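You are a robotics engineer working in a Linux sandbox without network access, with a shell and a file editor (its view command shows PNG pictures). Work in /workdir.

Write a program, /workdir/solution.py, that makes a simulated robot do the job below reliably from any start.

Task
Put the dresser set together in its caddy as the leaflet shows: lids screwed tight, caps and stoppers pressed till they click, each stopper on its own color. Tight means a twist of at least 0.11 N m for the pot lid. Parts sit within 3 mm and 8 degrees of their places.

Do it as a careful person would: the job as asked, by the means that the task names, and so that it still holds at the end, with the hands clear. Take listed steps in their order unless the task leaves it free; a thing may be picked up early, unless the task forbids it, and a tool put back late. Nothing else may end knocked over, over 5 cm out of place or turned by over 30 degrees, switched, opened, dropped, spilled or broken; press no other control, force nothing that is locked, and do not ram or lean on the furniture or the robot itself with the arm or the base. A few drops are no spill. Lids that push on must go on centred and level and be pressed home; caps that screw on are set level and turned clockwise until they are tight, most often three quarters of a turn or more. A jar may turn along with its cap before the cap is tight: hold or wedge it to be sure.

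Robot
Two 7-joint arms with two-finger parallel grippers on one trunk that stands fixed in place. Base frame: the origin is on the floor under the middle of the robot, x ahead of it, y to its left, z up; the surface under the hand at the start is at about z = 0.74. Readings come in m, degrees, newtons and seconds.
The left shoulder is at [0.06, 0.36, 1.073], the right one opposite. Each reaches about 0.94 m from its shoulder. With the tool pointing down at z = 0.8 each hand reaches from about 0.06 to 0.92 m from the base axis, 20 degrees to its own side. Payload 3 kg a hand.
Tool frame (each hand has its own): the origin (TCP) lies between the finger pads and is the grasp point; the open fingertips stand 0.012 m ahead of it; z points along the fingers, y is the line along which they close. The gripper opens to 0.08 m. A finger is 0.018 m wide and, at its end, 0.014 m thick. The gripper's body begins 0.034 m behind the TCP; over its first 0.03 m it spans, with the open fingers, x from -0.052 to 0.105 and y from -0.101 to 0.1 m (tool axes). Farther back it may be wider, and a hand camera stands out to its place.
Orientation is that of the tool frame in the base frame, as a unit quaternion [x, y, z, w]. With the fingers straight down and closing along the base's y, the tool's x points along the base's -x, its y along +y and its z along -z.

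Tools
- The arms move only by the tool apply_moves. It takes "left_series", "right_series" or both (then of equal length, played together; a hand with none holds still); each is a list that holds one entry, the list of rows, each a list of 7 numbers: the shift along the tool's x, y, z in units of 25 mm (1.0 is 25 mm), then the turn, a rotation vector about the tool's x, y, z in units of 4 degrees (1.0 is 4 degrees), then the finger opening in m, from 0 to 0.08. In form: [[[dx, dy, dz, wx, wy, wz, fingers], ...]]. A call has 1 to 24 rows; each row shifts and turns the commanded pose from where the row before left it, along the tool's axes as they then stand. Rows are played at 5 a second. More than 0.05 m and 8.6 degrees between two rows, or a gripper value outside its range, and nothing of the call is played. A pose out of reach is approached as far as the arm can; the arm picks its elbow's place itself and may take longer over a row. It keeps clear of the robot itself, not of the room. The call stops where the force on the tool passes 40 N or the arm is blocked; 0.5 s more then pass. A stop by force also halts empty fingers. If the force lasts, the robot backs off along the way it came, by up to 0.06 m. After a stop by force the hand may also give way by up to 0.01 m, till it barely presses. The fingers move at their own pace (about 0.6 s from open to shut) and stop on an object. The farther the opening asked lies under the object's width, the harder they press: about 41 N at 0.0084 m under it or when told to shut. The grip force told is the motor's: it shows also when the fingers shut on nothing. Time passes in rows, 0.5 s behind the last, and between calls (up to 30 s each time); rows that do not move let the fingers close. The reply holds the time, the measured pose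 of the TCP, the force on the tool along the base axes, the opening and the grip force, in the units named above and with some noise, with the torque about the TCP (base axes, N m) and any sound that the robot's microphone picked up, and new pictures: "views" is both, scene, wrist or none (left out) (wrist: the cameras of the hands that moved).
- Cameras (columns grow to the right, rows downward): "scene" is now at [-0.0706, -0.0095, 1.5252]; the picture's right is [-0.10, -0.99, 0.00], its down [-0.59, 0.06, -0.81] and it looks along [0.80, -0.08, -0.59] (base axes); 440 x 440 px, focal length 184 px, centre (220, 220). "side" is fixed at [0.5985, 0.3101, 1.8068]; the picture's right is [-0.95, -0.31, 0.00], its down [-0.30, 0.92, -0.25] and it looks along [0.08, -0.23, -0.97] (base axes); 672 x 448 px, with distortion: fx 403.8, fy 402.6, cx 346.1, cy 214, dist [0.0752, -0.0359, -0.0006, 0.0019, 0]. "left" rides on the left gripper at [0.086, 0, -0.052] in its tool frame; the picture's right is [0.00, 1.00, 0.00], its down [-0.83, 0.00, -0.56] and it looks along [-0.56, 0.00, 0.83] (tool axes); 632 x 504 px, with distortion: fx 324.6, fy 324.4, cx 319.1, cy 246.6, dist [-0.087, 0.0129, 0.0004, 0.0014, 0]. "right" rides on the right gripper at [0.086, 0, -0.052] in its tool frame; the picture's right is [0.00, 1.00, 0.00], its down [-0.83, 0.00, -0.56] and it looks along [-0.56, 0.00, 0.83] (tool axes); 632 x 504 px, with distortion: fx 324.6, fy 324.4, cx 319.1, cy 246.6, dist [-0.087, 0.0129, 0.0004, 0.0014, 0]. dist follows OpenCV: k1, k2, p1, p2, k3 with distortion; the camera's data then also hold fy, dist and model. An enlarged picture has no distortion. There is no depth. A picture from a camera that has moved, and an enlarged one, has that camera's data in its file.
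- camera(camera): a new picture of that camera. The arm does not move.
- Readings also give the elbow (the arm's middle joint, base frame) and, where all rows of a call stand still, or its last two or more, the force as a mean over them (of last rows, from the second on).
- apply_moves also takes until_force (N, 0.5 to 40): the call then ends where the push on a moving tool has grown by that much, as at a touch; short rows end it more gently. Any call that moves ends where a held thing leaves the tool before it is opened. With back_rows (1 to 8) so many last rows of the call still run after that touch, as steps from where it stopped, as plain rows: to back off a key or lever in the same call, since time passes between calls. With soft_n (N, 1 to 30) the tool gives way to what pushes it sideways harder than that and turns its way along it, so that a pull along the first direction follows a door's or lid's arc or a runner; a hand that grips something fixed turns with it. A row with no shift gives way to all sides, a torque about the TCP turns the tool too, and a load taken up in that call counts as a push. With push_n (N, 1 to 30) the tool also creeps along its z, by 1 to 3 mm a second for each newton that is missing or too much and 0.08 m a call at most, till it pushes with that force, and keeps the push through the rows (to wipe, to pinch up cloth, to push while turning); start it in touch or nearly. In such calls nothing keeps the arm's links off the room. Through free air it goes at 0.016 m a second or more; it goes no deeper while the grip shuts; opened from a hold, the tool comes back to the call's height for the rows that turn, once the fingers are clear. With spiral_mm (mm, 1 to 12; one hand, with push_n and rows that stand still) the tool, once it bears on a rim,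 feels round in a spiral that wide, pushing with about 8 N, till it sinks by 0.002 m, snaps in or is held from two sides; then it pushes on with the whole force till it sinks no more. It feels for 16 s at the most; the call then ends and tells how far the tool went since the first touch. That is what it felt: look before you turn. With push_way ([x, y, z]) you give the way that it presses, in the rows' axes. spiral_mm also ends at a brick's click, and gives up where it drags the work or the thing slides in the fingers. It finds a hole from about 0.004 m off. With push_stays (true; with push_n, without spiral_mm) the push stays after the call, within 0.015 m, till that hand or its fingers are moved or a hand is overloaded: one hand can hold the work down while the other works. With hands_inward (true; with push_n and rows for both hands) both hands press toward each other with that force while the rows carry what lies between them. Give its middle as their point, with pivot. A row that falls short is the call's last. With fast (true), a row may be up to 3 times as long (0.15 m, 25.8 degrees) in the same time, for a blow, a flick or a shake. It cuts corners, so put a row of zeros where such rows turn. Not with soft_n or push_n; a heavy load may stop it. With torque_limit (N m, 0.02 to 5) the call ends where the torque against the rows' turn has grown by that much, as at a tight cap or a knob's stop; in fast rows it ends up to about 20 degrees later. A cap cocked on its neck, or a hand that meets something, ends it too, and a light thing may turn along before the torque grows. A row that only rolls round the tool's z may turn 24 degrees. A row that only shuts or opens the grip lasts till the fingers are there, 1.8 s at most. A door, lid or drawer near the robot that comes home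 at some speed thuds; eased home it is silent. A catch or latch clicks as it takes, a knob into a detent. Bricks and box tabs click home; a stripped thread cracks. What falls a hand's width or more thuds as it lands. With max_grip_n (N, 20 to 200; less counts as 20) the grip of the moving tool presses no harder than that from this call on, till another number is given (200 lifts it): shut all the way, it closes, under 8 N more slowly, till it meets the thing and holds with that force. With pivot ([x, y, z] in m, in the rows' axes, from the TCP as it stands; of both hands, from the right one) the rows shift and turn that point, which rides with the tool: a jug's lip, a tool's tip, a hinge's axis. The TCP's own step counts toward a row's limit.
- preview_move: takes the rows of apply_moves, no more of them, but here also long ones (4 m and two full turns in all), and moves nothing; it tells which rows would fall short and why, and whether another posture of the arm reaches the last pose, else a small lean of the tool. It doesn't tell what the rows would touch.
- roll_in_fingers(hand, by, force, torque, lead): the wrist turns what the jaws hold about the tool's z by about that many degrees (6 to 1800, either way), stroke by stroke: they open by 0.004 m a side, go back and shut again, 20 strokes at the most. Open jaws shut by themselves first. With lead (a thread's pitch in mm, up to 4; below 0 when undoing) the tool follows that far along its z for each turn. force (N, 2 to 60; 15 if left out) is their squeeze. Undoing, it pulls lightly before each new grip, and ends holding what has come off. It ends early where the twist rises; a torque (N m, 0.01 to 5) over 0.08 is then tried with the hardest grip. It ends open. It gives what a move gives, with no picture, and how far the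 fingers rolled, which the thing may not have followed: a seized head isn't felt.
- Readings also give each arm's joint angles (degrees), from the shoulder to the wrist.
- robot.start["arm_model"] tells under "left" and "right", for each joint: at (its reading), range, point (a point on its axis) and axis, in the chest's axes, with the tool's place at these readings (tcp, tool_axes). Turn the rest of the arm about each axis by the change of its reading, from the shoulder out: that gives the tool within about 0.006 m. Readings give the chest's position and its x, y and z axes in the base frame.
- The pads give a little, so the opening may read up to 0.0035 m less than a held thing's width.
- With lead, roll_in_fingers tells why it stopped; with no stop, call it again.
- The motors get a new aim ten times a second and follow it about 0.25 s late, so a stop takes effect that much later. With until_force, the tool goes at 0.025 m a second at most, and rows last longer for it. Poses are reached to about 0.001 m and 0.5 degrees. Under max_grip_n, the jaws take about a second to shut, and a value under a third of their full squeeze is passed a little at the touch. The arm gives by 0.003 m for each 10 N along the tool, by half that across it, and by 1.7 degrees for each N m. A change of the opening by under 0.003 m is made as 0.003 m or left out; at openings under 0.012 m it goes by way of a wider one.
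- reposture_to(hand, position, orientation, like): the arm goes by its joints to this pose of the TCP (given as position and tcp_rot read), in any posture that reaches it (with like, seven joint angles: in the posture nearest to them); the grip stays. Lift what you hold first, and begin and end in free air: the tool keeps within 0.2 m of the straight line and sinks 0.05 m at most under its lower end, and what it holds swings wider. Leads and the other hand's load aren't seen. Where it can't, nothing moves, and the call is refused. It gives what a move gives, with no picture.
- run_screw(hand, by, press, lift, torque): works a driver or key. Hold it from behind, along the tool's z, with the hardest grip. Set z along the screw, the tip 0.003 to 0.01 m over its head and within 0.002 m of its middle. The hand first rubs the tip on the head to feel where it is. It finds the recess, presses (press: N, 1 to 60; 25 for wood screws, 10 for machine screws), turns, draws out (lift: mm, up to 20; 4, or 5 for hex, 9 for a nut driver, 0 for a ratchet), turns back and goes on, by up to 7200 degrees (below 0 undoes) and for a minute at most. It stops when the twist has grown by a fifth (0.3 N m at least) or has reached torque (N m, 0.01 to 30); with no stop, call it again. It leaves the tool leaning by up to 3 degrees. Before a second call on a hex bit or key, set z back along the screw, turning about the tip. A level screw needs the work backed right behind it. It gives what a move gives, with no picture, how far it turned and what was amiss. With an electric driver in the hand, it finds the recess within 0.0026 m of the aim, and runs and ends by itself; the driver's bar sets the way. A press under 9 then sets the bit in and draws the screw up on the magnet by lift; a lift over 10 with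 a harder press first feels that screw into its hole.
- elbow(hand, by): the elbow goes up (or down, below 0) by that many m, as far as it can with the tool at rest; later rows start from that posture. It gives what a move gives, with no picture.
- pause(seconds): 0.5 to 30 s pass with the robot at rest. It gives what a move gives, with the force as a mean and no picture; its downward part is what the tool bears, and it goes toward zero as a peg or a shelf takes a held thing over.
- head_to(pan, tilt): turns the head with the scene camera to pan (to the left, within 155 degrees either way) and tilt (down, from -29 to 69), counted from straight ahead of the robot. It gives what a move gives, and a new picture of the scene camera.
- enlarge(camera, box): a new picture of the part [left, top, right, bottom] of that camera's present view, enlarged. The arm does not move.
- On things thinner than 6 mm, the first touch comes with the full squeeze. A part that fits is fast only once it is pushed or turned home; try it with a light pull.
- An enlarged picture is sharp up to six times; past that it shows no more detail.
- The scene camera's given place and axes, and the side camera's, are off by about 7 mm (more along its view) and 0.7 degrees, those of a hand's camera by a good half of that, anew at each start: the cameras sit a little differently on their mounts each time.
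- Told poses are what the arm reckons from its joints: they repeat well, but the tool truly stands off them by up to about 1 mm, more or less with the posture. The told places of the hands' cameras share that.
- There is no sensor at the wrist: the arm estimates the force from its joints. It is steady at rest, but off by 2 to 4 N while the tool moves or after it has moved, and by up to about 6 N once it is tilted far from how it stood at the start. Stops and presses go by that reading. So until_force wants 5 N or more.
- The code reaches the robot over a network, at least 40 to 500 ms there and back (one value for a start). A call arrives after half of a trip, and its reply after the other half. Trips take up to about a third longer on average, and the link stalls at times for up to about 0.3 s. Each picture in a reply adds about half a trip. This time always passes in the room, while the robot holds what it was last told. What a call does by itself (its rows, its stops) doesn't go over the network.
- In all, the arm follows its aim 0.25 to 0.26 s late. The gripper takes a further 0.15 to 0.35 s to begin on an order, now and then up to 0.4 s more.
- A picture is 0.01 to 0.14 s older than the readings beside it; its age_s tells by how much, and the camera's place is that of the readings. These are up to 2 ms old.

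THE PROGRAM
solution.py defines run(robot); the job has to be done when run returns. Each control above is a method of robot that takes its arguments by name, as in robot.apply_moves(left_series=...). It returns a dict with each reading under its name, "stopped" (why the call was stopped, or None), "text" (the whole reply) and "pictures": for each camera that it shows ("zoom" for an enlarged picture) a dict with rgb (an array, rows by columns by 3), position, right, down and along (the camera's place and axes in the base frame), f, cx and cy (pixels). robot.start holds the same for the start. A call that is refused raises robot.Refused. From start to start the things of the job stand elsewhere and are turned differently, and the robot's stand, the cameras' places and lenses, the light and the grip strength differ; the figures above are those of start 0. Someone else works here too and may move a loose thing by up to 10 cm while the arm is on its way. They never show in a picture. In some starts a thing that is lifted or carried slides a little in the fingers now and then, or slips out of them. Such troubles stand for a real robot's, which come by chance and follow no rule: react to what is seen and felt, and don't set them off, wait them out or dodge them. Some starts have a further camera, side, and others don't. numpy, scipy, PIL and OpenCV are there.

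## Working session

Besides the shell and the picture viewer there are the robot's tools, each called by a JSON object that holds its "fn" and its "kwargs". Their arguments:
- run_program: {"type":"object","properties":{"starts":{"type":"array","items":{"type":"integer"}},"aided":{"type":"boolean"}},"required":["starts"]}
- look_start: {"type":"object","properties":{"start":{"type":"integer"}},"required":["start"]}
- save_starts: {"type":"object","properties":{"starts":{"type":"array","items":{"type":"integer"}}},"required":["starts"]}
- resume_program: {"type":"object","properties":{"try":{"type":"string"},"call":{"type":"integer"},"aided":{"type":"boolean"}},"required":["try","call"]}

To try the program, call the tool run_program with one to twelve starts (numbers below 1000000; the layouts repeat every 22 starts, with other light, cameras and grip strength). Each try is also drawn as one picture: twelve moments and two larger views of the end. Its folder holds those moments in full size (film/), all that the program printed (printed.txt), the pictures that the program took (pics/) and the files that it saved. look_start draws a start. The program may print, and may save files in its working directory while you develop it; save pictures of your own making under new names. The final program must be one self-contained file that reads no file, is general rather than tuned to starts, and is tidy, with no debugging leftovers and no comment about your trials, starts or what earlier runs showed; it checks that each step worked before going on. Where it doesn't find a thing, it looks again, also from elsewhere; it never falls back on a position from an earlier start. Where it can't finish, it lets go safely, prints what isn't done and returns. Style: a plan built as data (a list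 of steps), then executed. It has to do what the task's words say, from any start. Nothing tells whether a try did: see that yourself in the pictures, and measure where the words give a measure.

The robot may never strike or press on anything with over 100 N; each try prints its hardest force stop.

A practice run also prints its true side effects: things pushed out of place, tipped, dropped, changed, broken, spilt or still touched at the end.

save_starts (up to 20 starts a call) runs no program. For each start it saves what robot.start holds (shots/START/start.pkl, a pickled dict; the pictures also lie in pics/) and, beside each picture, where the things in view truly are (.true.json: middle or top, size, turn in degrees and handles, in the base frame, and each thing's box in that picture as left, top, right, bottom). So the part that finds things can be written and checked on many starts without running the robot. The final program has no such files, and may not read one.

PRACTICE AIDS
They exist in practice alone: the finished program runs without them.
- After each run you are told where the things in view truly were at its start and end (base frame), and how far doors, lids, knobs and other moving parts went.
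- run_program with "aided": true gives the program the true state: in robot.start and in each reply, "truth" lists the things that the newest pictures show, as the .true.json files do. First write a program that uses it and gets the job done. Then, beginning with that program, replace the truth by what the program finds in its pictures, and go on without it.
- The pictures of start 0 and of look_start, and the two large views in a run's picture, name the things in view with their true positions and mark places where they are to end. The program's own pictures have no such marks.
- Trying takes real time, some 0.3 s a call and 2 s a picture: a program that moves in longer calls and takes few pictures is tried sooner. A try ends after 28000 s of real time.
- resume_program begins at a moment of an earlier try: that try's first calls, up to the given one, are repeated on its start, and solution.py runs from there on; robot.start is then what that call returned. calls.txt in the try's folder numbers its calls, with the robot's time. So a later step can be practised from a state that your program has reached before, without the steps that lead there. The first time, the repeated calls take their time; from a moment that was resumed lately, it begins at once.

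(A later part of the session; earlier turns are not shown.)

```bash
cd /workdir && cat src/80_job.py; cat dev/hooks.py dev/drops.py dev/build.py
```

```text
# ------------------------------------------------------------------ the job


@dataclass(frozen=True)
class Step:
    """After the action, the part is at `place` in the frame of base, `depth` deep in or over it (mm)."""
    action: str
    part: str
    base: str
    place: tuple
    depth: float = 0


def into_pocket(part, pocket):
    return [Step("set", part, "caddy", (*POCKETS[pocket][:2], 8), 15)]


def onto(action, part, base, loose, home, depth):
    return [Step("set", part, base, (0, 0, loose), depth), Step(action, part, base, (0, 0, home))]


SIDES = ("left", "right")
PLAN = list(itertools.chain(
    *(into_pocket(f"{side} pot", f"{side} pot") for side in SIDES),
    *(onto("screw", f"{side} lid", f"{side} pot", 35, 30, 5) for side in SIDES),
    *(into_pocket(f"{colour} bottle", colour) for colour in ("green", "blue", "pink")),
    *(onto("press", f"{colour} stopper", f"{colour} bottle", 62, 60, 9) for colour in ("green", "blue", "pink")),
    *(into_pocket(f"{side} lipstick", f"{side} lipstick") for side in SIDES),
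    *(onto("press", f"{side} cap", f"{side} lipstick", 30, 28.4, 29) for side in SIDES)))

TRIES = 8
TWIST = 0.2
PUSHES = (12, 18, 24, 30, 36)


class Job:
    """Carries out the plan's steps. Each action raises a Mishap unless its check shows that it worked."""

    def __init__(self, robot):
        self.robot, self.bench = robot, Bench(robot)
        self.handler = Handler(self.bench)
        self.done, self.clicked = set(), set()

    def set(self, part, base, place, depth):
        self.clicked.discard(part)
        clicks = {hand: hand.clicks for hand in self.bench.hands}
        hand = self.handler.bring(part, base, place, depth)
        if hand.clicks > clicks[hand]:
            self.clicked.add(part)
        try:
            self.bench.check_seat(hand.view(), part)
        except Mishap:
            # A thing may cling to a finger; shutting the fingers shows that.
            hand.set_fingers(0.0)
            if hand.opening > 6 * MM:
                part.put(hand.pose @ part.grip, hand)
            raise

    def screw(self, part, base, place, _):
        hand, grasp = self.handler.handiest(part, [grasp for grasp in grasps(part.kind) if grasp.cost == 0])
        self.handler.grip(part, hand, grasp, FULL_GRIP)
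        hand.screw(720, 0.08)
        # Short turns from here on, so that the caddy can't be swung round.
        tight = any(hand.screw(25, TWIST) for _ in range(3)) and hand.screw(15, TWIST)
        self.handler.withdraw(hand)
        part.put(base.pose @ place, base)
        self.bench.check_seat(hand.view(), part)
        if not tight:
            raise Mishap(f"the {part.name} isn't tight")

    def press(self, part, base, place, _):
        hand, grasp = self.handler.handiest(part, fingertips_on(part.kind))
        goal, clicks = self.handler.approach(part, hand, grasp, 0.0), hand.clicks
        hand.move(raised(goal, -4 * MM), step=0.002, until_force=6)
        for force in PUSHES:
            hand.push(force)
            if hand.clicks > clicks or part in self.clicked:
                self.clicked.add(part)
                part.put(base.pose @ place, base)
                break
        self.handler.withdraw(hand)
        self.bench.check_seat(hand.view(), part)
        if part not in self.clicked:
            raise Mishap(f"the {part.name} didn't click")

    def pending(self):
        """The steps still to do, among them those of a part that has left its place."""
        things = self.bench.things
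        self.done = {step for step in self.done if things[step.part].base is things[step.base]}
        return [step for step in PLAN if step not in self.done]

    def next_step(self):
        self.bench.search()
        step, things = self.pending()[0], self.bench.things
        action = getattr(self, step.action)
        action(things[step.part], things[step.base], frame(np.multiply(step.place, MM)), step.depth * MM)
        self.done.add(step)

    def attempt(self, work):
        """Does the work. After a mishap it gets the hands clear and tries again, now and then with a fresh grasp."""
        for count in range(1, TRIES + 1):
            try:
                return work()
            except (Mishap, self.robot.Refused):
                if count == TRIES:
                    raise
            for hand in self.bench.hands:
                with contextlib.suppress(Mishap):
                    self.handler.withdraw(hand)
                    if count % 3 == 0:
                        self.handler.put_aside(hand)

    def finish(self):
        """Leaves the hands empty and clear."""
        for hand in self.bench.hands:
            with contextlib.suppress(Mishap, self.robot.Refused):
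                self.handler.withdraw(hand)
                self.handler.put_aside(hand)
                self.bench.park(hand)


def run(robot):
    job = Job(robot)
    try:
        job.attempt(job.bench.survey)
        while job.pending():
            job.attempt(job.next_step)
    except (Mishap, robot.Refused) as trouble:
        print(f"Stopped: {trouble}")
    job.finish()
    for step in job.pending():
        print(f"Not done: {step.action} the {step.part}")

# ======================= development hooks =======================
import pickle as _pk, time as _time
np.set_printoptions(suppress=True,precision=2,linewidth=200)
_LOG=open('log.txt','w',buffering=1); say=print
def log(*a): say(*a,file=_LOG)
_N={'view':0,'call':0,'verbose':False}
def _desc(p): return f"({p[0,3]*1e3:.1f},{p[1,3]*1e3:.1f},{p[2,3]*1e3:.1f}|{yaw_of(p):.1f},{lean_of(p):.1f})"
def _fd(f): return f"seen {f.seen:.2f} edges {f.edges:.2f} paint {f.paint:.2f}"
_view=Hand.view
def _v(self):
    v=_view(self); _N['view']+=1; v.n=_N['view']
    pic=dict(self.reply['pictures'][self.side]); cv2.imwrite(f"v{v.n:03d}.png",pic.pop('rgb')[:,:,::-1])
    b=_N.get('bench')
    state={n:(t.pose, getattr(t.base,'name',None) or getattr(t.base,'side',None),t.lost) for n,t in b.things.items() if t.local is not None} if b else None
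    _pk.dump(dict(pic=pic,tool=v.tool,mount=self.mount,opening=self.opening,grey=v.grey,side=self.side,truth=self.reply.get('truth'),state=state),open(f"v{v.n:03d}.pkl",'wb'))
    log(f"    view {v.n} {self.side} call {_N['call']} t={self.reply['time']} tool {_desc(self.pose)}")
    return v
Hand.view=_v
_note=Hand.note
def _n(self,reply):
    r=_note(self,reply); _N['call']+= 'arm_model' not in reply; _N['t']=reply['time']
    ex=[l for l in reply['text'].split('\n') if l and not l.startswith(('time','left_','right_','chest','head pan','stops so far','pictures','It is shown')) and 'joints allow' not in l] if 'arm_model' not in reply else []
    if ex or _N.get('verbose'): log(f"    [{_N['call']}] t={reply['time']} {self.side} {_desc(self.pose)} F{self.force} T{self.torque*10}e-1 g{self.opening*1e3:.1f}/{reply[self.side+'_grasp_force']} j7 {self.roll} el {np.array(reply[self.side+'_elbow'])*100}",[e.replace("the force on the tool changed by as much as was asked; the commanded pose now lies on the row's line, as far along as the tool got","UF")[:330] for e in ex])
    return r
Hand.note=_n
_binit=Bench.__init__
def _bi(self,robot):
    _binit(self,robot); _N['bench']=self
Bench.__init__=_bi
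_cal=Hand.calibrate
def _c(self,views,poses):
    r=_cal(self,views,poses); d=inverse(self.told_mount)@self.mount
    log('  calibrated',self.side,len(views),'views; mount',(self.mount-self.told_mount)[:3,3]*1e3,np.degrees(rotation_between(self.told_mount,self.mount)),'bias',round(self.bias[2]*1e3,2),'err',round(r[1],2),'caddy',_desc(r[0]))
    return r
Hand.calibrate=_c
_mi=Mishap.__init__
def _m(self,*a):
    log('  MISHAP',f"[{_N['call']}] v{_N['view']}",*a); _mi(self,*a)
Mishap.__init__=_m
def _dump(b):
    for n,t in b.things.items(): log('   ',n,_desc(t.pose) if t.local is not None else None,'LOST' if t.lost else '')
_follow=Bench.follow
def _f(self,view,thing,*a,**k):
    p=thing.pose; _N['fit']=None
    try: return _follow(self,view,thing,*a,**k)
    finally: log(f"      follow {thing.name}",f"d={(thing.pose-p)[:3,3]*1e3} -> {_desc(thing.pose)} {_fd(_N['fit'])}" if _N['fit'] else 'unseen')
Bench.follow=_f
_rf=refine
def refine(*a,**k):
    _N['fit']=_rf(*a,**k); return _N['fit']
_ho=Bench.check_seat
def _h(self,view,thing):
    base=thing.base
    try: return _ho(self,view,thing)
    finally: log(f"  HEIGHT {thing.name} {_desc(inverse(base.pose)@_N['fit'].pose)} {_fd(_N['fit'])}" if _N['fit'] else '  HEIGHT none')
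Bench.check_seat=_h
_ts=Bench.take_stock
def _t(self,view):
    m=self.missing(); t0=_time.process_time(); _ts(self,view)
    if any(t.local is None for t in m) or len(m)>len(self.missing()): log(f"  STOCK v{view.n} {_time.process_time()-t0:.1f}s",[f"{t.name}{_desc(t.pose)}" for t in m if not t.lost and t.base is not self.board],'missing',[t.name for t in self.missing()])
Bench.take_stock=_t
_ex=Bench.examine
def _e(self,thing,guess):
    t0=_time.process_time(); n=_N['view']; f=_ex(self,thing,guess)
    log(f"  EXAMINE {thing.name} v{n+1} at {_desc(guess)} -> {_desc(f.pose)} {_fd(f)} {_time.process_time()-t0:.1f}s"); return f
Bench.examine=_e
_fh=fit_held
def fit_held(view,kind,grip):
    tool=view.tool; f=_fh(view,kind,grip); g=inverse(tool)@f.pose; d=(carry(g,kind.shape.middle)-carry(grip,kind.shape.middle))*1e3; r=np.degrees(rotation_between(grip,g))
    log(f"      held d={d} rot={r} -> {_desc(f.pose)} {_fd(f)}",'SLID' if np.abs(d).max()>3 or np.abs(r).max()>4 else ''); return f
_pr=plan_route
def plan_route(bench,thing,target):
    t0=_time.process_time(); r,last=_pr(bench,thing,target)
    if r.hand is None: log(f"  ROUTE {thing.name} none {_time.process_time()-t0:.1f}s"); return r,last
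    log(f"  ROUTE {thing.name} {r.hand.side} cost {r.cost:.1f} h {r.grasp.tool[2,3]*1e3:.0f} w {r.grasp.width*1e3:.1f} pick {_desc(thing.pose@r.grasp.tool)} place {_desc(r.goal@r.grasp.tool)} goal {_desc(r.goal)} last {last} {_time.process_time()-t0:.1f}s"); return r,last
_hv=Handler.hover
def _hov(self,*a,**k):
    _N['target']=_hv(self,*a,**k); _N['thing']=a[0]; return _N['target']
Handler.hover=_hov
_mv=Hand.move
def _mov(self,*a,**k):
    r=_mv(self,*a,**k)
    if _N.get('target') is not None:
        t=_N['thing']; log(f"  LOWERED {t.name} d={(t.pose-_N['target'])[:3,3]*1e3} F={self.force}",'touch' if r else 'NO TOUCH'); _N['target']=None
    return r
Hand.move=_mov
def _wrap(name):
    f=getattr(Job,name)
    def g(self,part,*a):
        _N['verbose']=True; log(f"===== {name} {part.name} [{_N['call']}] t={_N['t']}"); return f(self,part,*a)
    setattr(Job,name,g)
for _x in ('set','screw','press'): _wrap(_x)
_run=run
def run(robot):
    try: _run(robot)
    finally: log('END',_N['call'],'calls',_N['view'],'views t',_N.get('t')); _dump(_N['bench'])
_hd=Handler.handiest
def _hdl(self,thing,options):
    t0=_time.process_time(); h,g=_hd(self,thing,options)
    if len(options)>500: log(f"  ROUTE makeshift {thing.name} {h.side} cost {g.cost:.1f} w {g.width*1e3:.1f} give {g.give*1e3:.0f} pick {_desc(thing.pose@g.tool)} {_time.process_time()-t0:.1f}s")
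    return h,g
Handler.handiest=_hdl
# ======================= forced drops (development only) =======================
_SEED,_P=3,0.35
_ONLY=None
_go=Bench.go
def _g(self,hand,goal,views="none"):
    load=self.load(hand)
    if load and load.name not in _N['met']:
        _N['met'].add(load.name); rng=np.random.default_rng([_SEED,_N['key'],sum(map(ord,load.name))])
        if rng.random()<_P and (_ONLY is None or any(k in load.name for k in _ONLY)):
            way=self.way(hand,goal); k=int(rng.uniform(.2,.85)*len(way)); rows=[]; way=(way+[goal]*4)[:k+4]
            for i,(a,b) in enumerate(zip([hand.pose]+way,way)):
                st=inverse(a)@b; rows.append([float(v) for v in (*st[:3,3]/.025,*Rotation.from_matrix(st[:3,:3]).as_rotvec(degrees=True)/4,0.0 if i<k else min(.08,hand.opening+.006))])
            while rows:
                hand.note(hand.robot.apply_moves(**{f"{hand.side}_series":[rows[:24]]},views="none")); rows=rows[24:]
            hand.fingers=0.0; log('  FORCED DROP',load.name,_desc(load.pose)); raise load.lose("slipped out of the fingers")
    return _go(self,hand,goal,views)
Bench.go=_g
TRIES=8
def _run(robot):
    _N['met']=set(); _N['key']=int(abs(robot.start['left_position'][1])*1e4)
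    job=Job(robot); job.attempt(job.bench.survey)
    while job.pending():
        try: job.attempt(job.next_step)
        except (Mishap,robot.Refused) as e:
            part=job.pending()[0].part; print('GAVE UP',part,e); log('  GAVE UP',part,e); job.finish()
            gone={part}|{t.name for t in job.bench.missing()}
            PLAN[:]=[s for s in PLAN if s.part not in gone and s.base not in gone]
            for t in job.bench.missing():
                if 'reach' in str(e) and t.name==part: t.lost=False
                else: t.kind=LEAFLET
    job.finish()
import glob,sys
parts=[open(f).read().strip('\n') for f in sorted(glob.glob('/workdir/src/*.py'))]
text='\n\n\n'.join(parts)+'\n'
for f in sys.argv[1:]: text+='\n'+open(f).read()
open('/workdir/solution.py','w').write(text); compile(text,'s','exec'); print(len(text.split('\n')),'lines')
```

```bash
cd /workdir && sed -n 95,135p src/50_bench.py; ls; ls runs 2>/dev/null | tail -5; cat dev/brief.py dev/crop.py dev/sum.py dev/lib.py
```

```text
        self.caddy, self.board = self.things["caddy"], self.things["board"]
        self.corners, self.vain_searches = None, 0

    def known(self, *but):
        return [thing for thing in self.things.values() if thing.known and thing not in but]

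    def missing(self):
        return [thing for thing in self.things.values() if thing.lost and thing.kind is not LEAFLET]

    def screens(self, *but):
        """What may hide a thing from a camera."""
        return [(thing.shape, thing.pose) for thing in self.known(*but)]

    def load(self, hand):
        return next((thing for thing in self.things.values() if thing.base is hand), None)

    def room(self, *but):
        return Room([thing for thing in self.known(*but) if thing.base not in self.hands])

    # Moving

    def way(self, hand, goal):
        """Poses that lead up, across as low as is safely possible, and down to the goal."""
        room, load, best, widest = self.room(), self.load(hand), None, 2 * MM
        low = max(hand.pose[2, 3], goal[2, 3], 0 if load else CRUISE)
        for rise in (0, 0.012, 0.025, 0.04, 0.06, 0.08, 0.11, 0.14, 0.18):
            ends = [raised(pose, max(0, min(low, 0.98) + rise - pose[2, 3])) for pose in (hand.pose, goal)]
            gap = np.inf
            for pose in [ends[0]] + hand.linkage.glide(*ends, 0.02):
                gap = min(gap, room.hand_gaps(hand, pose, hand.fingers, load).min())
                if gap < widest:
                    break
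            else:
                best, widest = ends, gap
            if widest > 17 * MM:
                break
        if best is None:
            raise Mishap("no free way for the hand")
        stops = [hand.pose, *best, goal]
        legs = [(a, b) for a, b in zip(stops, stops[1:]) if not np.allclose(a, b, atol=1e-5)]
        return [pose for a, b in legs for pose in hand.linkage.glide(a, b, 0.03 if load else 0.045)]
dev
pics
runs
shots
solution.py
src
start0
view
022_start18
022_start9
023_start10
023_start13
023_start6
import sys,glob,re,os
# brief.py RUN [part]: compact story of a run
for d in sorted(glob.glob(f'/workdir/runs/{sys.argv[1]}*')):
    print('##',os.path.basename(d)); step=''; rows={}
    r3=lambda s:'('+','.join(str(round(float(x))) for x in re.split('[,|]',s))+')'
    for l in open(d+'/log.txt'):
        if l.startswith('====='): step=l[6:].split(' [')[0].split(' ',1)[1]
        o=None
        if 'FORCED' in l: o='DROP'
        elif 'MISHAP' in l: m=re.search(r'v(\d+) (.*)',l); o=f"!v{m.group(1)} "+m.group(2).replace('the '+step+' ','')[:42]
        elif 'EXAMINE' in l: m=re.search(r'EXAMINE (.*) v(\d+) .*-> \((.*)\) seen (\S+) edges (\S+) paint (\S+)',l); o=f"x{m.group(2)}"+('' if m.group(1)==step else f'[{m.group(1)}]')+(f"{r3(m.group(3))}e{m.group(5)[1:]}" if float(m.group(4)) else '-')
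        elif 'makeshift' in l: o='MAKESHIFT'
        elif 'ROUTE' in l and 'none' in l: o='noroute'
        elif 'last False' in l: o='leg'+re.search(r'cost (\d+)',l).group(1)+('' if l.split('goal')[1].split(')')[0].endswith(',0.0') else 'lay')
        elif 'heard' in l and 'snap' not in l: o=l[l.index('heard')+7:][:5]
        elif 'GAVE' in l: o='GAVE UP'
        if o and not (o.startswith('!') and 'slipped' in o and rows.get(step,[''])[-1] in('DROP','thud\'')): rows.setdefault(step,[]).append(o)
    for k,v in rows.items():
        if len(sys.argv)<3 or sys.argv[2] in k: print('  ',k+':',' '.join(v)[:int(os.environ.get('W',700))])
exec(open('/workdir/dev/lib.py').read())
# crop.py run n1,n2:x,y,z ...
ims=[]; Z=float(os.environ.get('Z',2.5))
for a in sys.argv[2:]:
    ns,p=a.split(':'); p=np.array(p.split(','),float)*MM
    for n in ns.split(','):
        v=loadview(sys.argv[1],int(n)); im=overlay(v,[],Z,220,at=p); cv2.putText(im,n,(3,14),0,.5,(0,255,255)); ims.append(im)
sheet(ims,6)
import sys,glob,re,os
V=os.environ.get('V')
for d in sorted(sum((glob.glob(f'/workdir/runs/{a}*') for a in sys.argv[1:]),[])):
    if not os.path.exists(d+'/log.txt'): continue
    L=open(d+'/log.txt').read().split('\n'); print('##',os.path.basename(d),open(d+'/printed.txt').read().strip().replace('\n','; ')[:200])
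    snaps=[];rolls=[];step='';lean=[]
    for l in L:
        if l.startswith('====='): step=l[6:].split(' [')[0]
        if 'MISHAP' in l or 'SLID' in l or 'GAVE UP' in l or (V and ('EXAMINE' in l or ('ROUTE' in l and (',0.0) last True' not in l or 'none' in l)))): print('  ',l.strip()[:190] if V else step+' | '+l.strip()[:150])
        if 'heard' in l:
            if 'snap' in l: snaps.append(step[0]+re.search(r'F\[.*?(-?[\d.]+) *\]',l).group(1))
            else: print('  ',step,'|',l.strip()[:12],l[l.index('heard'):][:80])
        if re.search(r'rolled: (-?\d+)',l): rolls.append(re.search(r'rolled: (-?\d+)',l).group(1)+('t' if 'rose' in l else '?' if 'stopped' in l else ''))
        if 'ROUTE' in l and 'last False' in l: lean.append(step[4:])
        if l.startswith('END'): print('  ',l,'snaps',*snaps,'rolls',*rolls,'relays',lean)
import pickle, glob, sys, time, os, json
for f in sorted(glob.glob('/workdir/src/*.py')): exec(compile(open(f).read(),f,'exec'))
np.set_printoptions(suppress=True,precision=2,linewidth=200)
def loadview(run,n):
    d=pickle.load(open(f'/workdir/runs/{run}/v{n:03d}.pkl','rb')); pic=dict(d['pic'],rgb=cv2.imread(f'/workdir/runs/{run}/v{n:03d}.png')[:,:,::-1].copy())
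    v=View(pic,d['tool'],d['mount'],fingers_at(round(d['opening']/MM)),d['grey']); v.d=d; return v
def desc(p): return f"({p[0,3]*1e3:.1f},{p[1,3]*1e3:.1f},{p[2,3]*1e3:.1f}|{yaw_of(p):.1f},{lean_of(p):.1f})"
def fdesc(f): return f"{desc(f.pose)} seen {f.seen:.2f} edges {f.edges:.2f} paint {f.paint:.2f}"
def overlay(v,items,zoom=4,size=300,others=(),at=None):
    c=v.pixels(carry(items[0][1],items[0][0].middle) if at is None else at); o=c-size/2/zoom
    M=np.array([[zoom,0,-o[0]*zoom],[0,zoom,-o[1]*zoom]]); im=cv2.warpAffine(v.rgb[:,:,::-1],M,(size,size),flags=cv2.INTER_CUBIC)
    for sh,P in items:
        ol=Outline(v,sh,P,others)
        if not len(ol): continue
        off,w=ol.matches(1.8)
        for p,a,b in zip(ol.pixels,off,w):
            q=(p-o)*zoom; cv2.circle(im,(int(round(q[0])),int(round(q[1]))),1,(0,255,0) if abs(a)<1 and b>.1 else (0,0,255),-1)
    return im
def sheet(ims,cols,out='/workdir/view/a.png'):
    ims=ims+[ims[0]*0]*(-len(ims)%cols); cv2.imwrite(out,np.vstack([np.hstack(ims[i:i+cols]) for i in range(0,len(ims),cols)]))
```

```bash
cd /workdir && python dev/brief.py 023 cap 2>&1 | head -120
```

```text
## 023_start10
   left cap: thud' DROP x227(523,132,748,58,55)e.56 x230(294,129,838,89,90)e.44 !v233 isn't where it was x234(417,-72,852,127,134)e.68 x237(264,-46,778,-26,112)e.34 x248- x251- x251(545,49,781,-22,146)e.52 x254(413,52,809,23,15)e.48 !v257 isn't where it was x258(378,198,830,66,100)e.43 x261(241,133,843,44,137)e.36 x272(835,101,750,-20,90)e.74 noroute !v274 is out of the hands' reach x275(833,100,750,174,90)e.73 noroute !v277 is out of the hands' reach x278(834,102,750,-10,90)e.72 noroute !v280 is out of the hands' reach x281- x292(863,88,750,2,90)e.76 noroute !v294 is out of the hands' reach x295- x306(521,165,740,0,0)e.42 x309(291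,166,835,90,90)e.41 x312(857,91,750,174,90)e.69 noroute !v314 is out of th
   right cap: !v319 isn't in its place !v322 isn't in its place !v325 isn't in its place x326(724,-47,763,-89,0)e.81 x329(723,-48,763,92,0)e.77
## 023_start13
   right cap: !v230 isn't in its place !v233 isn't in its place !v236 isn't in its place x237(553,132,831,-178,90)e.45 x240(396,107,813,25,107)e.33 thud, x251(523,-146,750,92,90)e.41 x254(414,-96,756,-39,18)e.38 x257- x260- x263- x266- !v265 is nowhere to be seen x266(812,-96,778,-131,122)e.60 x269- x280- x283- x286- !v285 is nowhere to be seen x286(481,-59,776,-32,130)e.45 x289(363,-57,795,-88,142)e.43 x300- x303(771,98,750,-10,90)e.67 noroute !v305 is out of the hands' reach x306- x317(525,-138,750,-90,90)e.47 x320(415,-91,756,-38,17)e.40 x323- x326- x329- !v328 is nowhere to be seen x329- x340- x343(851,75,740,0,0)e.41 x346(861,88,750,-180,90)e.78 noroute !v348 is out of the hands' reach GAVE UP
## 023_start6
   right cap: DROP x156(530,-112,765,-32,24)e.34 x159(394,-87,839,-50,152)e.38 x170- x173(818,100,740,0,0)e.51 x176(823,-308,750,-97,90)e.82 leg41lay leg19 x187(785,-421,778,163,180)e.93 leg44lay !v192 can't be set down as it is held noroute !v192 can't be brought to its place x193(559,-198,750,-180,90)e.95 leg20 x200(746,-260,778,-158,180)e.90 leg44lay !v205 can't be set down as it is held noroute !v205 can't be brought to its place x206(570,-197,750,132,90)e.90 leg19 x213(746,-260,778,-174,180)e.92 leg44lay !v218 can't be set down as it is held x219(571,-200,750,-151,90)e.93 leg19 x226(746,-262,778,90,180)e.92 leg44lay !v231 can't be set down as it is held noroute !v231 can't be brought to its place GAV
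```

```bash
cd /workdir && ls runs | head -80 | tr '\n' ' '; echo; awk '/===== set left cap/,/view 232/' runs/023_start13/log.txt | cut -c1-260 | head -90
```

```text
003_start0 004_start0 005_start0 006_start0 007_start1 007_start6 008_start6 009_start6 010_start6 011_start6 012_start0 012_start1 012_start2 012_start3 012_start4 012_start5 013_start1 013_start10 013_start2 013_start7 013_start8 013_start9 014_start0 015_start4 016_start11 016_start12 016_start13 016_start14 016_start15 016_start16 016_start17 016_start18 016_start19 016_start20 016_start21 017_start15 018_start0 019_start2 020_start2 020_start5 021_start18 021_start9 022_start18 022_start9 023_start10 023_start13 023_start6 
===== set left cap [508] t=1552.9
  ROUTE left cap right cost 1.2 h 29 w 20.9 pick (719.9,-320.9,773.5|105.5,180.0) place (755.5,-8.9,806.9|153.8,180.0) goal (755.5,-8.9,777.9|-26.2,0.0) last True 0.1s
    [509] t=1555.8 right (719.2,-321.9,874.2|105.1,179.7) F[ 0.3 -0.8 -0.8] T[0.4 1.8 1.1]e-1 g29.0/0.1 j7 98.0 el [ 30.49 -44.99 126.91] []
    view 217 right call 509 t=1555.8 tool (719.2,-321.9,874.2|105.1,179.7)
      follow board d=[-0.23 -0.29 -0.31] -> (684.8,-308.1,740.2|-74.3,0.0) seen 0.73 edges 1.00 paint 0.72
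      follow left cap d=[0.01 0.24 0.  ] -> (719.7,-320.9,744.2|-74.3,0.0) seen 0.67 edges 0.84 paint 0.70
    [510] t=1557.9 right (719.3,-320.7,803.7|105.7,179.6) F[ 0.6 -0.6  1.7] T[1.1 0.6 1.2]e-1 g29.0/0.0 j7 99.7 el [ 33.01 -45.31 123.2 ] []
    [511] t=1558.8 right (719.4,-321.1,803.7|105.7,179.6) F[ 0.7 -0.7  1.6] T[0.  0.5 1.2]e-1 g29.0/0.1 j7 99.7 el [ 33.01 -45.31 123.2 ] []
    view 218 right call 511 t=1558.8 tool (719.4,-321.1,803.7|105.7,179.7)
      follow board d=[-0.36  0.18  0.24] -> (684.5,-307.9,740.4|-74.3,0.0) seen 0.59 edges 1.00 paint 0.67
      follow left cap d=[ 0.18 -0.25  0.  ] -> (719.5,-321.0,744.4|-74.3,0.0) seen 0.67 edges 0.83 paint 0.78
    [512] t=1561.3 right (720.0,-320.7,773.9|106.1,179.8) F[ 0.  -1.3  0.9] T[ 1.6 -0.3  0.3]e-1 g29.0/0.1 j7 100.2 el [ 33.99 -45.02 121.51] []
    [513] t=1562.9 right (720.1,-320.7,774.0|106.0,179.8) F[ 0.  -1.4  0.8] T[ 1.6 -0.3  0.4]e-1 g21.0/20.2 j7 100.2 el [ 33.99 -45.02 121.51] []
    [514] t=1564.3 right (719.5,-321.2,793.8|106.0,179.8) F[-1.3 -1.9 -0.2] T[ 1.3 -1.2 -0.4]e-1 g21.0/19.7 j7 99.5 el [ 33.3  -44.99 122.8 ] []
    [515] t=1568.1 right (755.6,-8.5,860.6|154.0,179.7) F[-0.3 -1.1  2.4] T[ 2.  -1.5 -0.7]e-1 g21.0/19.9 j7 67.8 el [ 36.89 -27.9  114.3 ] []
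    view 219 right call 515 t=1568.1 tool (755.6,-8.5,860.6|154.0,179.7)
      held d=[ 0.22 -0.04 -0.3 ] rot=[-0.    0.06 -0.  ] -> (755.5,-8.6,831.3|-26.4,0.2) seen 0.61 edges 0.79 paint 0.94 
      follow caddy d=[ 0.99 -0.16  1.01] -> (787.5,-37.6,740.9|-101.3,0.0) seen 0.37 edges 0.93 paint 0.94
      follow left lipstick d=[ 0.32 -0.74  0.  ] -> (756.9,-9.7,748.9|-56.3,0.0) seen 0.74 edges 0.84 paint 0.19
    [516] t=1570.5 right (756.7,-9.4,841.6|154.0,179.7) F[-0.4 -2.6  1. ] T[ 2.8 -0.3 -1.5]e-1 g21.0/20.1 j7 67.6 el [ 37.01 -27.7  113.3 ] []
    [517] t=1571.4 right (757.0,-9.6,842.0|154.0,179.7) F[-0.6 -1.8  1.5] T[ 1.5 -0.3 -1.4]e-1 g21.0/19.8 j7 67.6 el [ 37.01 -27.7  113.3 ] []
    view 220 right call 517 t=1571.4 tool (757.0,-9.6,842.0|153.9,179.7)
      held d=[ 0.09 -0.18 -0.15] rot=[0.08 0.1  0.  ] -> (756.9,-9.9,812.6|-26.4,0.2) seen 0.61 edges 0.81 paint 0.93 
      follow caddy d=[-0.66  0.01 -0.91] -> (786.8,-37.6,740.0|-101.3,0.0) seen 0.44 edges 0.91 paint 0.98
      follow left lipstick d=[-0.09  0.2   0.  ] -> (756.1,-9.5,748.0|-56.3,0.0) seen 0.63 edges 0.87 paint 0.20
    [518] t=1572.8 right (756.6,-9.8,841.7|153.9,179.7) F[ 0.5 -1.7  0.2] T[ 1.8 -0.9 -0.3]e-1 g21.0/19.7 j7 67.7 el [ 37.   -27.81 113.4 ] []
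    [519] t=1573.8 right (756.2,-9.4,841.3|154.0,179.7) F[ 0.6 -1.4  0.4] T[ 1.8 -0.3  0. ]e-1 g21.0/20.4 j7 67.7 el [ 37.   -27.81 113.4 ] []
    view 221 right call 519 t=1573.8 tool (756.2,-9.4,841.3|153.9,179.7)
      held d=[ 0.09 -0.18 -0.2 ] rot=[0.13 0.02 0.  ] -> (756.1,-9.7,811.9|-26.4,0.3) seen 0.61 edges 0.84 paint 0.95 
      follow caddy d=[-0.03  0.12 -0.01] -> (786.8,-37.5,740.0|-101.2,0.0) seen 0.43 edges 0.93 paint 0.98
      follow left lipstick d=[ 0.07 -0.11  0.  ] -> (756.1,-9.5,748.0|-56.2,0.0) seen 0.62 edges 0.82 paint 0.21
    [520] t=1578.9 right (756.1,-9.2,807.3|154.5,179.8) F[ 0.4 -1.1  1.3] T[1.4 0.4 1.9]e-1 g21.0/20.6 j7 67.0 el [ 37.19 -27.49 111.58] ['stopped in row 19 (right hand): UF']
  LOWERED left cap d=[-0.04  0.28 -0.11] F=[ 0.4 -1.1  1.3] touch
    [521] t=1580.3 right (756.1,-9.2,807.2|154.3,179.8) F[ 0.4 -1.1  0.8] T[1.5 0.3 1.9]e-1 g29.0/0.1 j7 67.0 el [ 37.19 -27.49 111.58] []
    [522] t=1581.8 right (756.4,-9.1,861.4|154.5,179.7) F[ 0.6 -0.4  0.7] T[0.8 0.6 0.3]e-1 g29.0/0.1 j7 66.6 el [ 36.79 -27.88 114.62] []
    [523] t=1582.8 right (756.5,-8.9,861.5|154.3,179.8) F[ 0.6 -0.2  1.1] T[0.7 0.6 0.3]e-1 g29.0/0.0 j7 66.6 el [ 36.8  -27.89 114.5 ] []
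    view 222 right call 523 t=1582.8 tool (756.5,-8.9,861.5|154.4,179.8)
      follow caddy d=[-0.02 -0.02 -0.09] -> (786.8,-37.5,739.9|-101.3,0.0) seen 0.45 edges 0.91 paint 0.92
      follow left lipstick unseen
  HEIGHT left cap (-0.0,0.4,29.3|30.0,0.0) seen 1.00 edges 0.91 paint 0.88
===== press left cap [523] t=1582.8
    [524] t=1584.7 right (756.5,-9.8,876.1|138.7,179.7) F[-0.5 -1.1  0.7] T[ 1.6 -0.7  0.5]e-1 g3.9/0.1 j7 81.3 el [ 36.5  -27.48 115.38] []
    view 223 right call 524 t=1584.7 tool (756.5,-9.8,876.1|138.7,179.7)
      follow caddy d=[ 0.84 -0.1   0.58] -> (787.6,-37.6,740.5|-100.9,0.0) seen 0.37 edges 0.91 paint 0.89
      follow left lipstick unseen
      follow left cap d=[-0.16  0.52 -0.  ] -> (756.6,-9.3,778.5|-25.9,0.0) seen 1.00 edges 0.76 paint 0.75
    [525] t=1586.5 right (756.1,-9.1,836.2|139.1,179.7) F[-0.3 -1.5 -0.2] T[2.6 0.  0.8]e-1 g0.0/24.0 j7 81.3 el [ 36.82 -27.3  113.68] []
    [526] t=1587.5 right (756.1,-9.1,836.2|139.1,179.9) F[-0.3 -1.5 -0.7] T[3.1 0.  0.9]e-1 g0.0/23.5 j7 81.3 el [ 36.82 -27.3  113.68] []
    view 224 right call 526 t=1587.5 tool (756.1,-9.1,836.2|139.1,179.8)
      follow caddy d=[-0.59  0.08 -0.58] -> (787.0,-37.5,739.9|-101.2,0.0) seen 0.46 edges 0.90 paint 0.95
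      follow left lipstick unseen
      follow left cap d=[ 0.13  0.18 -0.  ] -> (756.3,-8.9,777.9|-26.2,0.0) seen 0.83 edges 0.82 paint 0.89
    [527] t=1589.9 right (756.0,-9.0,828.1|139.1,179.9) F[ 0.5 -1.7  2.1] T[1.6 0.6 1.1]e-1 g0.0/24.3 j7 81.2 el [ 36.88 -27.1  113.21] ['stopped in row 6 (right hand): UF']
    [528] t=1592.2 right (756.7,-8.0,827.9|139.1,179.6) F[-0.8 -2.3 11.8] T[ 1.5 -0.2 -0.7]e-1 g0.0/24.0 j7 81.2 el [ 36.89 -26.99 113.11] []
    [529] t=1594.6 right (757.5,-8.4,827.6|139.0,179.7) F[-1.8 -2.  18.4] T[0.9 0.9 0.6]e-1 g0.0/23.9 j7 80.9 el [ 36.89 -27.   113.  ] []
    [530] t=1597.0 right (757.6,-8.0,826.7|139.0,179.7) F[-3.7 -2.2 24.7] T[-0.9  1.1  0.9]e-1 g0.0/24.1 j7 80.9 el [ 36.91 -27.01 112.92] ['heard: snap']
    [531] t=1598.5 right (757.0,-9.2,867.1|139.0,179.7) F[-0.8 -0.6  0.8] T[ 0.8 -1.2 -1. ]e-1 g0.0/24.0 j7 80.5 el [ 36.52 -27.19 115.1 ] []
    [532] t=1599.5 right (756.6,-8.7,867.1|139.0,179.9) F[-0.8 -0.7  0.7] T[ 1.8 -2.  -0.7]e-1 g0.0/24.2 j7 80.5 el [ 36.51 -27.2  115.19] []
    view 225 right call 532 t=1599.5 tool (756.6,-8.7,867.1|139.1,179.9)
      follow caddy d=[-0.31  0.02  0.04] -> (786.7,-37.5,740.0|-101.3,0.0) seen 0.50 edges 0.85 paint 0.92
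      follow left lipstick unseen
  HEIGHT left cap (0.2,0.7,27.6|0.0,0.0) seen 0.85 edges 0.84 paint 0.78
===== set right cap [532] t=1599.5
  ROUTE right cap right cost 0.6 h 29 w 20.9 pick (731.2,-363.3,773.4|105.7,180.0) place (747.1,-52.0,807.0|123.7,180.0) goal (747.1,-52.0,778.0|-56.3,0.0) last True 0.0s
    [533] t=1602.8 right (729.7,-363.6,874.9|105.4,180.0) F[-0.9 -0.3  0.5] T[ 0.9 -1.2  0.2]e-1 g29.0/0.1 j7 91.0 el [ 30.61 -44.82 126.9 ] []
    view 226 right call 533 t=1602.8 tool (729.7,-363.6,874.9|105.4,179.9)
      follow board d=[-0.43  0.07  0.22] -> (684.1,-307.8,740.6|-74.3,0.0) seen 0.60 edges 1.00 paint 0.81
      follow right cap d=[-0.05  0.25  0.  ] -> (730.8,-363.0,744.6|-74.3,0.0) seen 0.67 edges 0.86 paint 0.73
    [534] t=1604.9 right (730.8,-362.5,802.8|105.8,179.8) F[-0.7 -0.8  1.1] T[ 0.1 -1.7 -0.3]e-1 g29.0/0.1 j7 92.3 el [ 32.99 -44.9  123.39] []
    [535] t=1605.8 right (730.8,-362.4,803.1|105.8,179.8) F[-0.5 -0.8  1.2] T[ 0.1 -1.5 -0.4]e-1 g29.0/0.0 j7 92.4 el [ 32.99 -44.9  123.39] []
    view 227 right call 535 t=1605.8 tool (730.8,-362.4,803.1|105.8,179.9)
      follow board d=[ 0.31 -0.    0.12] -> (684.4,-307.8,740.7|-74.3,0.0) seen 0.57 edges 1.00 paint 0.67
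      follow right cap d=[ 0.02 -0.08  0.  ] -> (731.1,-363.1,744.7|-74.3,0.0) seen 0.67 edges 0.85 paint 0.67
    [536] t=1608.1 right (731.0,-362.4,773.4|105.8,179.8) F[ 0.3 -0.4  1.1] T[ 2.  -1.  -0.4]e-1 g29.0/0.1 j7 93.5 el [ 33.91 -45.1  121.59] []
    [537] t=1609.9 right (731.0,-362.5,773.5|105.8,179.8) F[ 0.4 -0.5  1.2] T[ 2.  -0.9 -0.4]e-1 g20.8/20.6 j7 93.5 el [ 33.91 -45.1  121.59] []
    [538] t=1611.2 right (730.6,-362.3,793.8|105.8,179.8) F[ 1.7 -1.5  0.4] T[ 1.7  1.3 -1.4]e-1 g20.8/19.9 j7 92.9 el [ 33.3  -44.99 122.8 ] []
    [539] t=1615.0 right (747.8,-51.7,861.1|123.7,179.7) F[-1.4 -0.8  0.7] T[ 0.6 -2.5 -0.8]e-1 g20.8/20.2 j7 95.4 el [ 36.21 -30.6  118.6 ] []
    view 228 right call 539 t=1615.0 tool (747.8,-51.7,861.1|123.7,179.8)
      held d=[ 0.14 -0.08 -0.22] rot=[-0.31 -0.08 -0.  ] -> (748.1,-52.1,832.6|-56.5,0.3) seen 0.59 edges 0.88 paint 0.95 
      follow caddy d=[-0.83  0.76  0.4 ] -> (785.9,-36.7,740.4|-101.2,0.0) seen 0.38 edges 0.80 paint 0.90
      follow right lipstick d=[ 0.78 -0.59  0.  ] -> (747.1,-51.9,748.4|-71.2,0.0) seen 0.74 edges 0.84 paint 0.23
    [540] t=1617.1 right (747.7,-51.5,840.7|124.2,179.7) F[-1.5 -1.1  0.9] T[ 2.4 -2.1  2. ]e-1 g20.8/20.3 j7 94.8 el [ 36.5 -30.4 117.5] []
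    [541] t=1618.1 right (747.9,-51.7,841.1|124.1,179.7) F[-1.4 -1.   0.9] T[ 2.3 -2.   2.1]e-1 g20.8/20.6 j7 94.8 el [ 36.5 -30.4 117.5] []
    view 229 right call 541 t=1618.1 tool (747.9,-51.7,841.1|124.1,179.7)
      held d=[ 0.13 -0.15 -0.21] rot=[-0.35 -0.06  0.  ] -> (747.9,-52.1,812.6|-56.0,0.1) seen 0.60 edges 0.94 paint 0.90 
      follow caddy d=[ 0.73 -0.59 -0.08] -> (786.6,-37.3,740.3|-101.2,0.0) seen 0.23 edges 0.88 paint 0.95
      follow right lipstick d=[-0.19 -0.01  0.  ] -> (747.6,-52.5,748.3|-71.2,0.0) seen 0.62 edges 0.84 paint 0.20
    [542] t=1623.1 right (747.4,-51.1,806.7|124.0,179.6) F[ 0.1 -1.7  2.2] T[ 2.  -0.7  0.2]e-1 g20.8/19.9 j7 94.8 el [ 37.   -29.9  115.71] ['stopped in row 19 (right hand): UF']
  LOWERED right cap d=[-0.24  1.02 -0.13] F=[ 0.1 -1.7  2.2] touch
    [543] t=1624.4 right (747.5,-52.0,806.8|124.1,179.7) F[-0.5 -0.8  2. ] T[ 2.1 -0.9 -0.2]e-1 g28.8/0.0 j7 94.8 el [ 36.99 -29.98 115.79] []
```

```bash
cd /workdir && awk '/===== set right cap \[532/,/view 237/' runs/023_start13/log.txt | cut -c1-230 | sed -n '27,100p' | grep -v follow
```

```text
  LOWERED right cap d=[-0.24  1.02 -0.13] F=[ 0.1 -1.7  2.2] touch
    [543] t=1624.4 right (747.5,-52.0,806.8|124.1,179.7) F[-0.5 -0.8  2. ] T[ 2.1 -0.9 -0.2]e-1 g28.8/0.0 j7 94.8 el [ 36.99 -29.98 115.79] []
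    [544] t=1626.0 right (746.8,-51.8,861.9|124.1,179.7) F[ 0.3 -1.2  0.7] T[ 0.3 -0.4 -1.8]e-1 g28.8/0.0 j7 94.1 el [ 36.   -30.29 118.82] []
    [545] t=1627.0 right (746.9,-51.9,861.6|124.0,179.6) F[ 0.3 -1.2  0.6] T[ 0.4 -0.3 -1.8]e-1 g28.8/0.1 j7 94.1 el [ 36.09 -30.3  118.69] []
    view 230 right call 545 t=1627.0 tool (746.9,-51.9,861.6|124.2,179.7)
  MISHAP [545] v230 the right cap isn't in its place
  HEIGHT right cap (0.1,-0.8,27.4|14.9,0.0) seen 0.87 edges 0.30 paint 0.10
    [546] t=1628.9 right (746.9,-51.8,861.6|124.0,179.6) F[ 0.1 -1.2  0.7] T[ 0.3 -0.5 -1.8]e-1 g20.8/20.2 j7 94.1 el [ 36.09 -30.3  118.69] []
    [547] t=1630.5 right (747.1,-52.1,916.2|124.0,179.6) F[-0.9 -0.4  0.1] T[ 0.8 -2.4 -0.5]e-1 g20.8/19.9 j7 93.1 el [ 35.11 -30.41 121.11] []
===== set right cap [547] t=1630.5
  ROUTE right cap right cost 0.1 h 29 w 20.8 pick (747.1,-52.1,916.2|124.0,179.6) place (746.9,-52.2,807.0|124.0,179.8) goal (747.2,-52.6,778.3|-56.2,0.0) last True 0.0s
    [548] t=1632.0 right (746.5,-52.0,861.2|123.8,179.5) F[ 1.  -1.2 -0.5] T[2.2 0.4 0.3]e-1 g20.8/19.8 j7 95.2 el [ 35.99 -30.5  118.98] []
    view 231 right call 548 t=1632.0 tool (746.5,-52.0,861.2|123.8,179.5)
      held d=[ 0.14 -0.05 -0.26] rot=[-0.28 -0.04 -0.  ] -> (747.0,-52.4,832.7|-56.4,0.6) seen 0.59 edges 0.90 paint 0.91 
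    [549] t=1634.3 right (747.3,-51.5,840.0|123.8,179.9) F[-0.7 -1.2  0.5] T[ 1.5 -1.8  0.4]e-1 g20.8/20.0 j7 94.9 el [ 36.41 -30.22 117.69] []
    [550] t=1635.2 right (747.3,-51.5,839.6|123.8,179.9) F[-0.8 -1.   0.4] T[ 1.4 -1.5  0.4]e-1 g20.8/19.9 j7 94.9 el [ 36.41 -30.22 117.69] []
    view 232 right call 550 t=1635.2 tool (747.3,-51.5,839.6|123.8,179.8)
      held d=[ 0.12 -0.11 -0.23] rot=[-0.39 -0.01  0.  ] -> (747.4,-51.9,811.1|-56.4,0.1) seen 0.59 edges 0.94 paint 0.88 
    [551] t=1640.3 right (747.5,-51.5,806.6|124.3,179.9) F[-0.7 -1.5  2.3] T[ 2.  -0.4  0.7]e-1 g20.8/20.1 j7 94.4 el [ 36.89 -29.71 115.88] ['stopped in row 19 (right hand): UF']
  LOWERED right cap d=[ 0.24 -0.26  0.04] F=[-0.7 -1.5  2.3] touch
    [552] t=1642.0 right (747.6,-51.4,806.7|124.3,179.9) F[-0.2 -1.3  2.2] T[ 2.3 -0.5  0.6]e-1 g28.8/0.0 j7 94.4 el [ 36.9  -29.79 115.9 ] []
    [553] t=1643.6 right (747.1,-51.7,861.0|124.3,179.9) F[ 0.3 -0.6  1.1] T[ 1.1  0.4 -0.5]e-1 g28.8/0.1 j7 93.7 el [ 35.99 -30.11 118.89] []
    [554] t=1644.5 right (747.1,-51.4,861.0|124.3,179.9) F[ 0.1 -0.5  1.4] T[ 0.9  0.2 -0.6]e-1 g28.8/0.1 j7 93.7 el [ 36.   -30.1  118.79] []
    view 233 right call 554 t=1644.5 tool (747.1,-51.4,861.0|124.3,179.8)
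  MISHAP [554] v233 the right cap isn't in its place
  HEIGHT right cap (0.0,-1.0,27.5|14.9,0.0) seen 0.90 edges 0.30 paint 0.09
    [555] t=1646.5 right (747.1,-51.5,861.0|124.3,179.9) F[ 0.1 -0.5  1.5] T[ 0.9  0.2 -0.7]e-1 g20.8/20.2 j7 93.7 el [ 36.   -30.1  118.79] []
    [556] t=1648.0 right (747.0,-51.3,915.5|124.3,179.9) F[ 0.2  0.1 -0.3] T[-0.7  1.  -1.5]e-1 g20.8/20.0 j7 92.7 el [ 34.99 -30.21 121.2 ] []
===== set right cap [556] t=1648.0
  ROUTE right cap right cost 0.1 h 29 w 20.8 pick (747.0,-51.3,915.5|124.3,179.9) place (746.6,-51.4,807.1|123.9,179.8) goal (746.9,-51.9,778.3|-56.2,0.0) last True 0.0s
    [557] t=1649.6 right (747.0,-51.6,861.5|123.8,179.9) F[ 0.2 -1.3  2. ] T[1.6 0.5 0.6]e-1 g20.8/19.3 j7 94.4 el [ 35.99 -30.2  118.8 ] []
    view 234 right call 557 t=1649.6 tool (747.0,-51.6,861.5|123.8,179.9)
      held d=[ 0.14  0.07 -0.3 ] rot=[-0.37 -0.15  0.  ] -> (747.3,-51.9,833.0|-56.4,0.1) seen 0.60 edges 0.85 paint 0.94 
    [558] t=1651.8 right (747.1,-51.7,840.2|123.8,179.9) F[ 0.2 -1.6  1.6] T[ 1.  -0.6  1. ]e-1 g20.8/19.6 j7 94.5 el [ 36.3  -30.   117.81] []
    [559] t=1652.8 right (747.2,-51.7,840.4|123.8,179.9) F[ 0.2 -1.5  1.7] T[ 0.8 -0.9  0.7]e-1 g20.8/20.3 j7 94.5 el [ 36.3  -30.   117.81] []
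    view 235 right call 559 t=1652.8 tool (747.2,-51.7,840.4|123.8,179.9)
      held d=[ 0.18 -0.11 -0.31] rot=[-0.43 -0.04  0.  ] -> (747.3,-52.1,812.0|-56.4,0.1) seen 0.59 edges 0.94 paint 0.87 
    [560] t=1657.8 right (747.5,-51.2,806.5|124.3,179.9) F[-0.4 -1.6  4.1] T[ 1.7 -0.2  1. ]e-1 g20.8/19.6 j7 94.1 el [ 36.81 -29.6  116.  ] []
  LOWERED right cap d=[ 0.33  0.27 -0.2 ] F=[-0.4 -1.6  4.1] NO TOUCH
    [561] t=1659.1 right (747.2,-51.4,806.2|124.3,180.0) F[ 1.  -1.3  4.6] T[ 2.7  0.5 -0.6]e-1 g28.8/0.0 j7 94.1 el [ 36.8  -29.59 116.09] []
    [562] t=1660.7 right (747.3,-52.1,859.4|124.3,179.9) F[ 0.1 -1.3 -1.4] T[ 0.8 -0.9 -0.8]e-1 g28.8/0.0 j7 93.4 el [ 35.87 -29.99 118.88] []
    [563] t=1661.7 right (746.9,-51.7,859.8|124.3,179.9) F[ 0.8 -1.3 -1.2] T[ 2.  -0.2 -1.2]e-1 g28.8/0.0 j7 93.4 el [ 35.91 -30.01 119.01] []
    view 236 right call 563 t=1661.7 tool (746.9,-51.7,859.8|124.3,179.9)
  MISHAP [563] v236 the right cap isn't in its place
  HEIGHT right cap (0.2,-0.0,29.3|15.0,0.0) seen 0.92 edges 0.22 paint 0.09
    [564] t=1663.8 right (746.9,-51.7,859.8|124.3,179.9) F[ 0.7 -1.3 -1.2] T[ 2.  -0.3 -1.2]e-1 g20.8/19.7 j7 93.4 el [ 35.9  -30.   118.91] []
    [565] t=1665.3 right (746.7,-52.1,914.1|124.3,179.9) F[-0.3 -1.1  0.9] T[ 2.1 -2.5 -0.8]e-1 g20.8/20.1 j7 93.1 el [ 35.08 -30.39 121.09] []
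    [566] t=1668.0 right (654.0,-27.1,799.5|124.3,179.9) F[ 0.3 -1.7  1.8] T[ 1.5 -0.2 -0.1]e-1 g20.8/19.7 j7 104.1 el [ 34.61 -30.6  122.21] []
    [567] t=1671.2 right (654.3,-27.4,769.4|124.3,179.9) F[-0.8 -1.6  2.5] T[ 2.7 -1.4 -0.4]e-1 g20.8/19.5 j7 105.1 el [ 35.49 -30.39 120.18] ['stopped in row 13 (right hand): UF']
    [568] t=1672.6 right (654.4,-27.5,769.4|124.3,179.9) F[-0.7 -1.5  2.2] T[ 2.5 -1.4 -0.4]e-1 g28.8/0.1 j7 105.1 el [ 35.49 -30.39 120.18] []
    [569] t=1674.2 right (653.9,-27.5,824.2|124.3,179.9) F[-0.6 -0.4 -0.5] T[ 1.1 -0.8 -0.3]e-1 g28.8/0.0 j7 103.6 el [ 33.88 -31.   123.49] []
    [570] t=1676.9 right (605.5,-0.1,985.5|149.6,179.7) F[ 0.1 -0.5  0.8] T[ 1.9 -0.4 -0.9]e-1 g79.8/0.0 j7 79.7 el [ 27.8  -32.6  131.42] []
    view 237 right call 570 t=1676.9 tool (605.5,-0.1,985.5|149.6,179.8)
```

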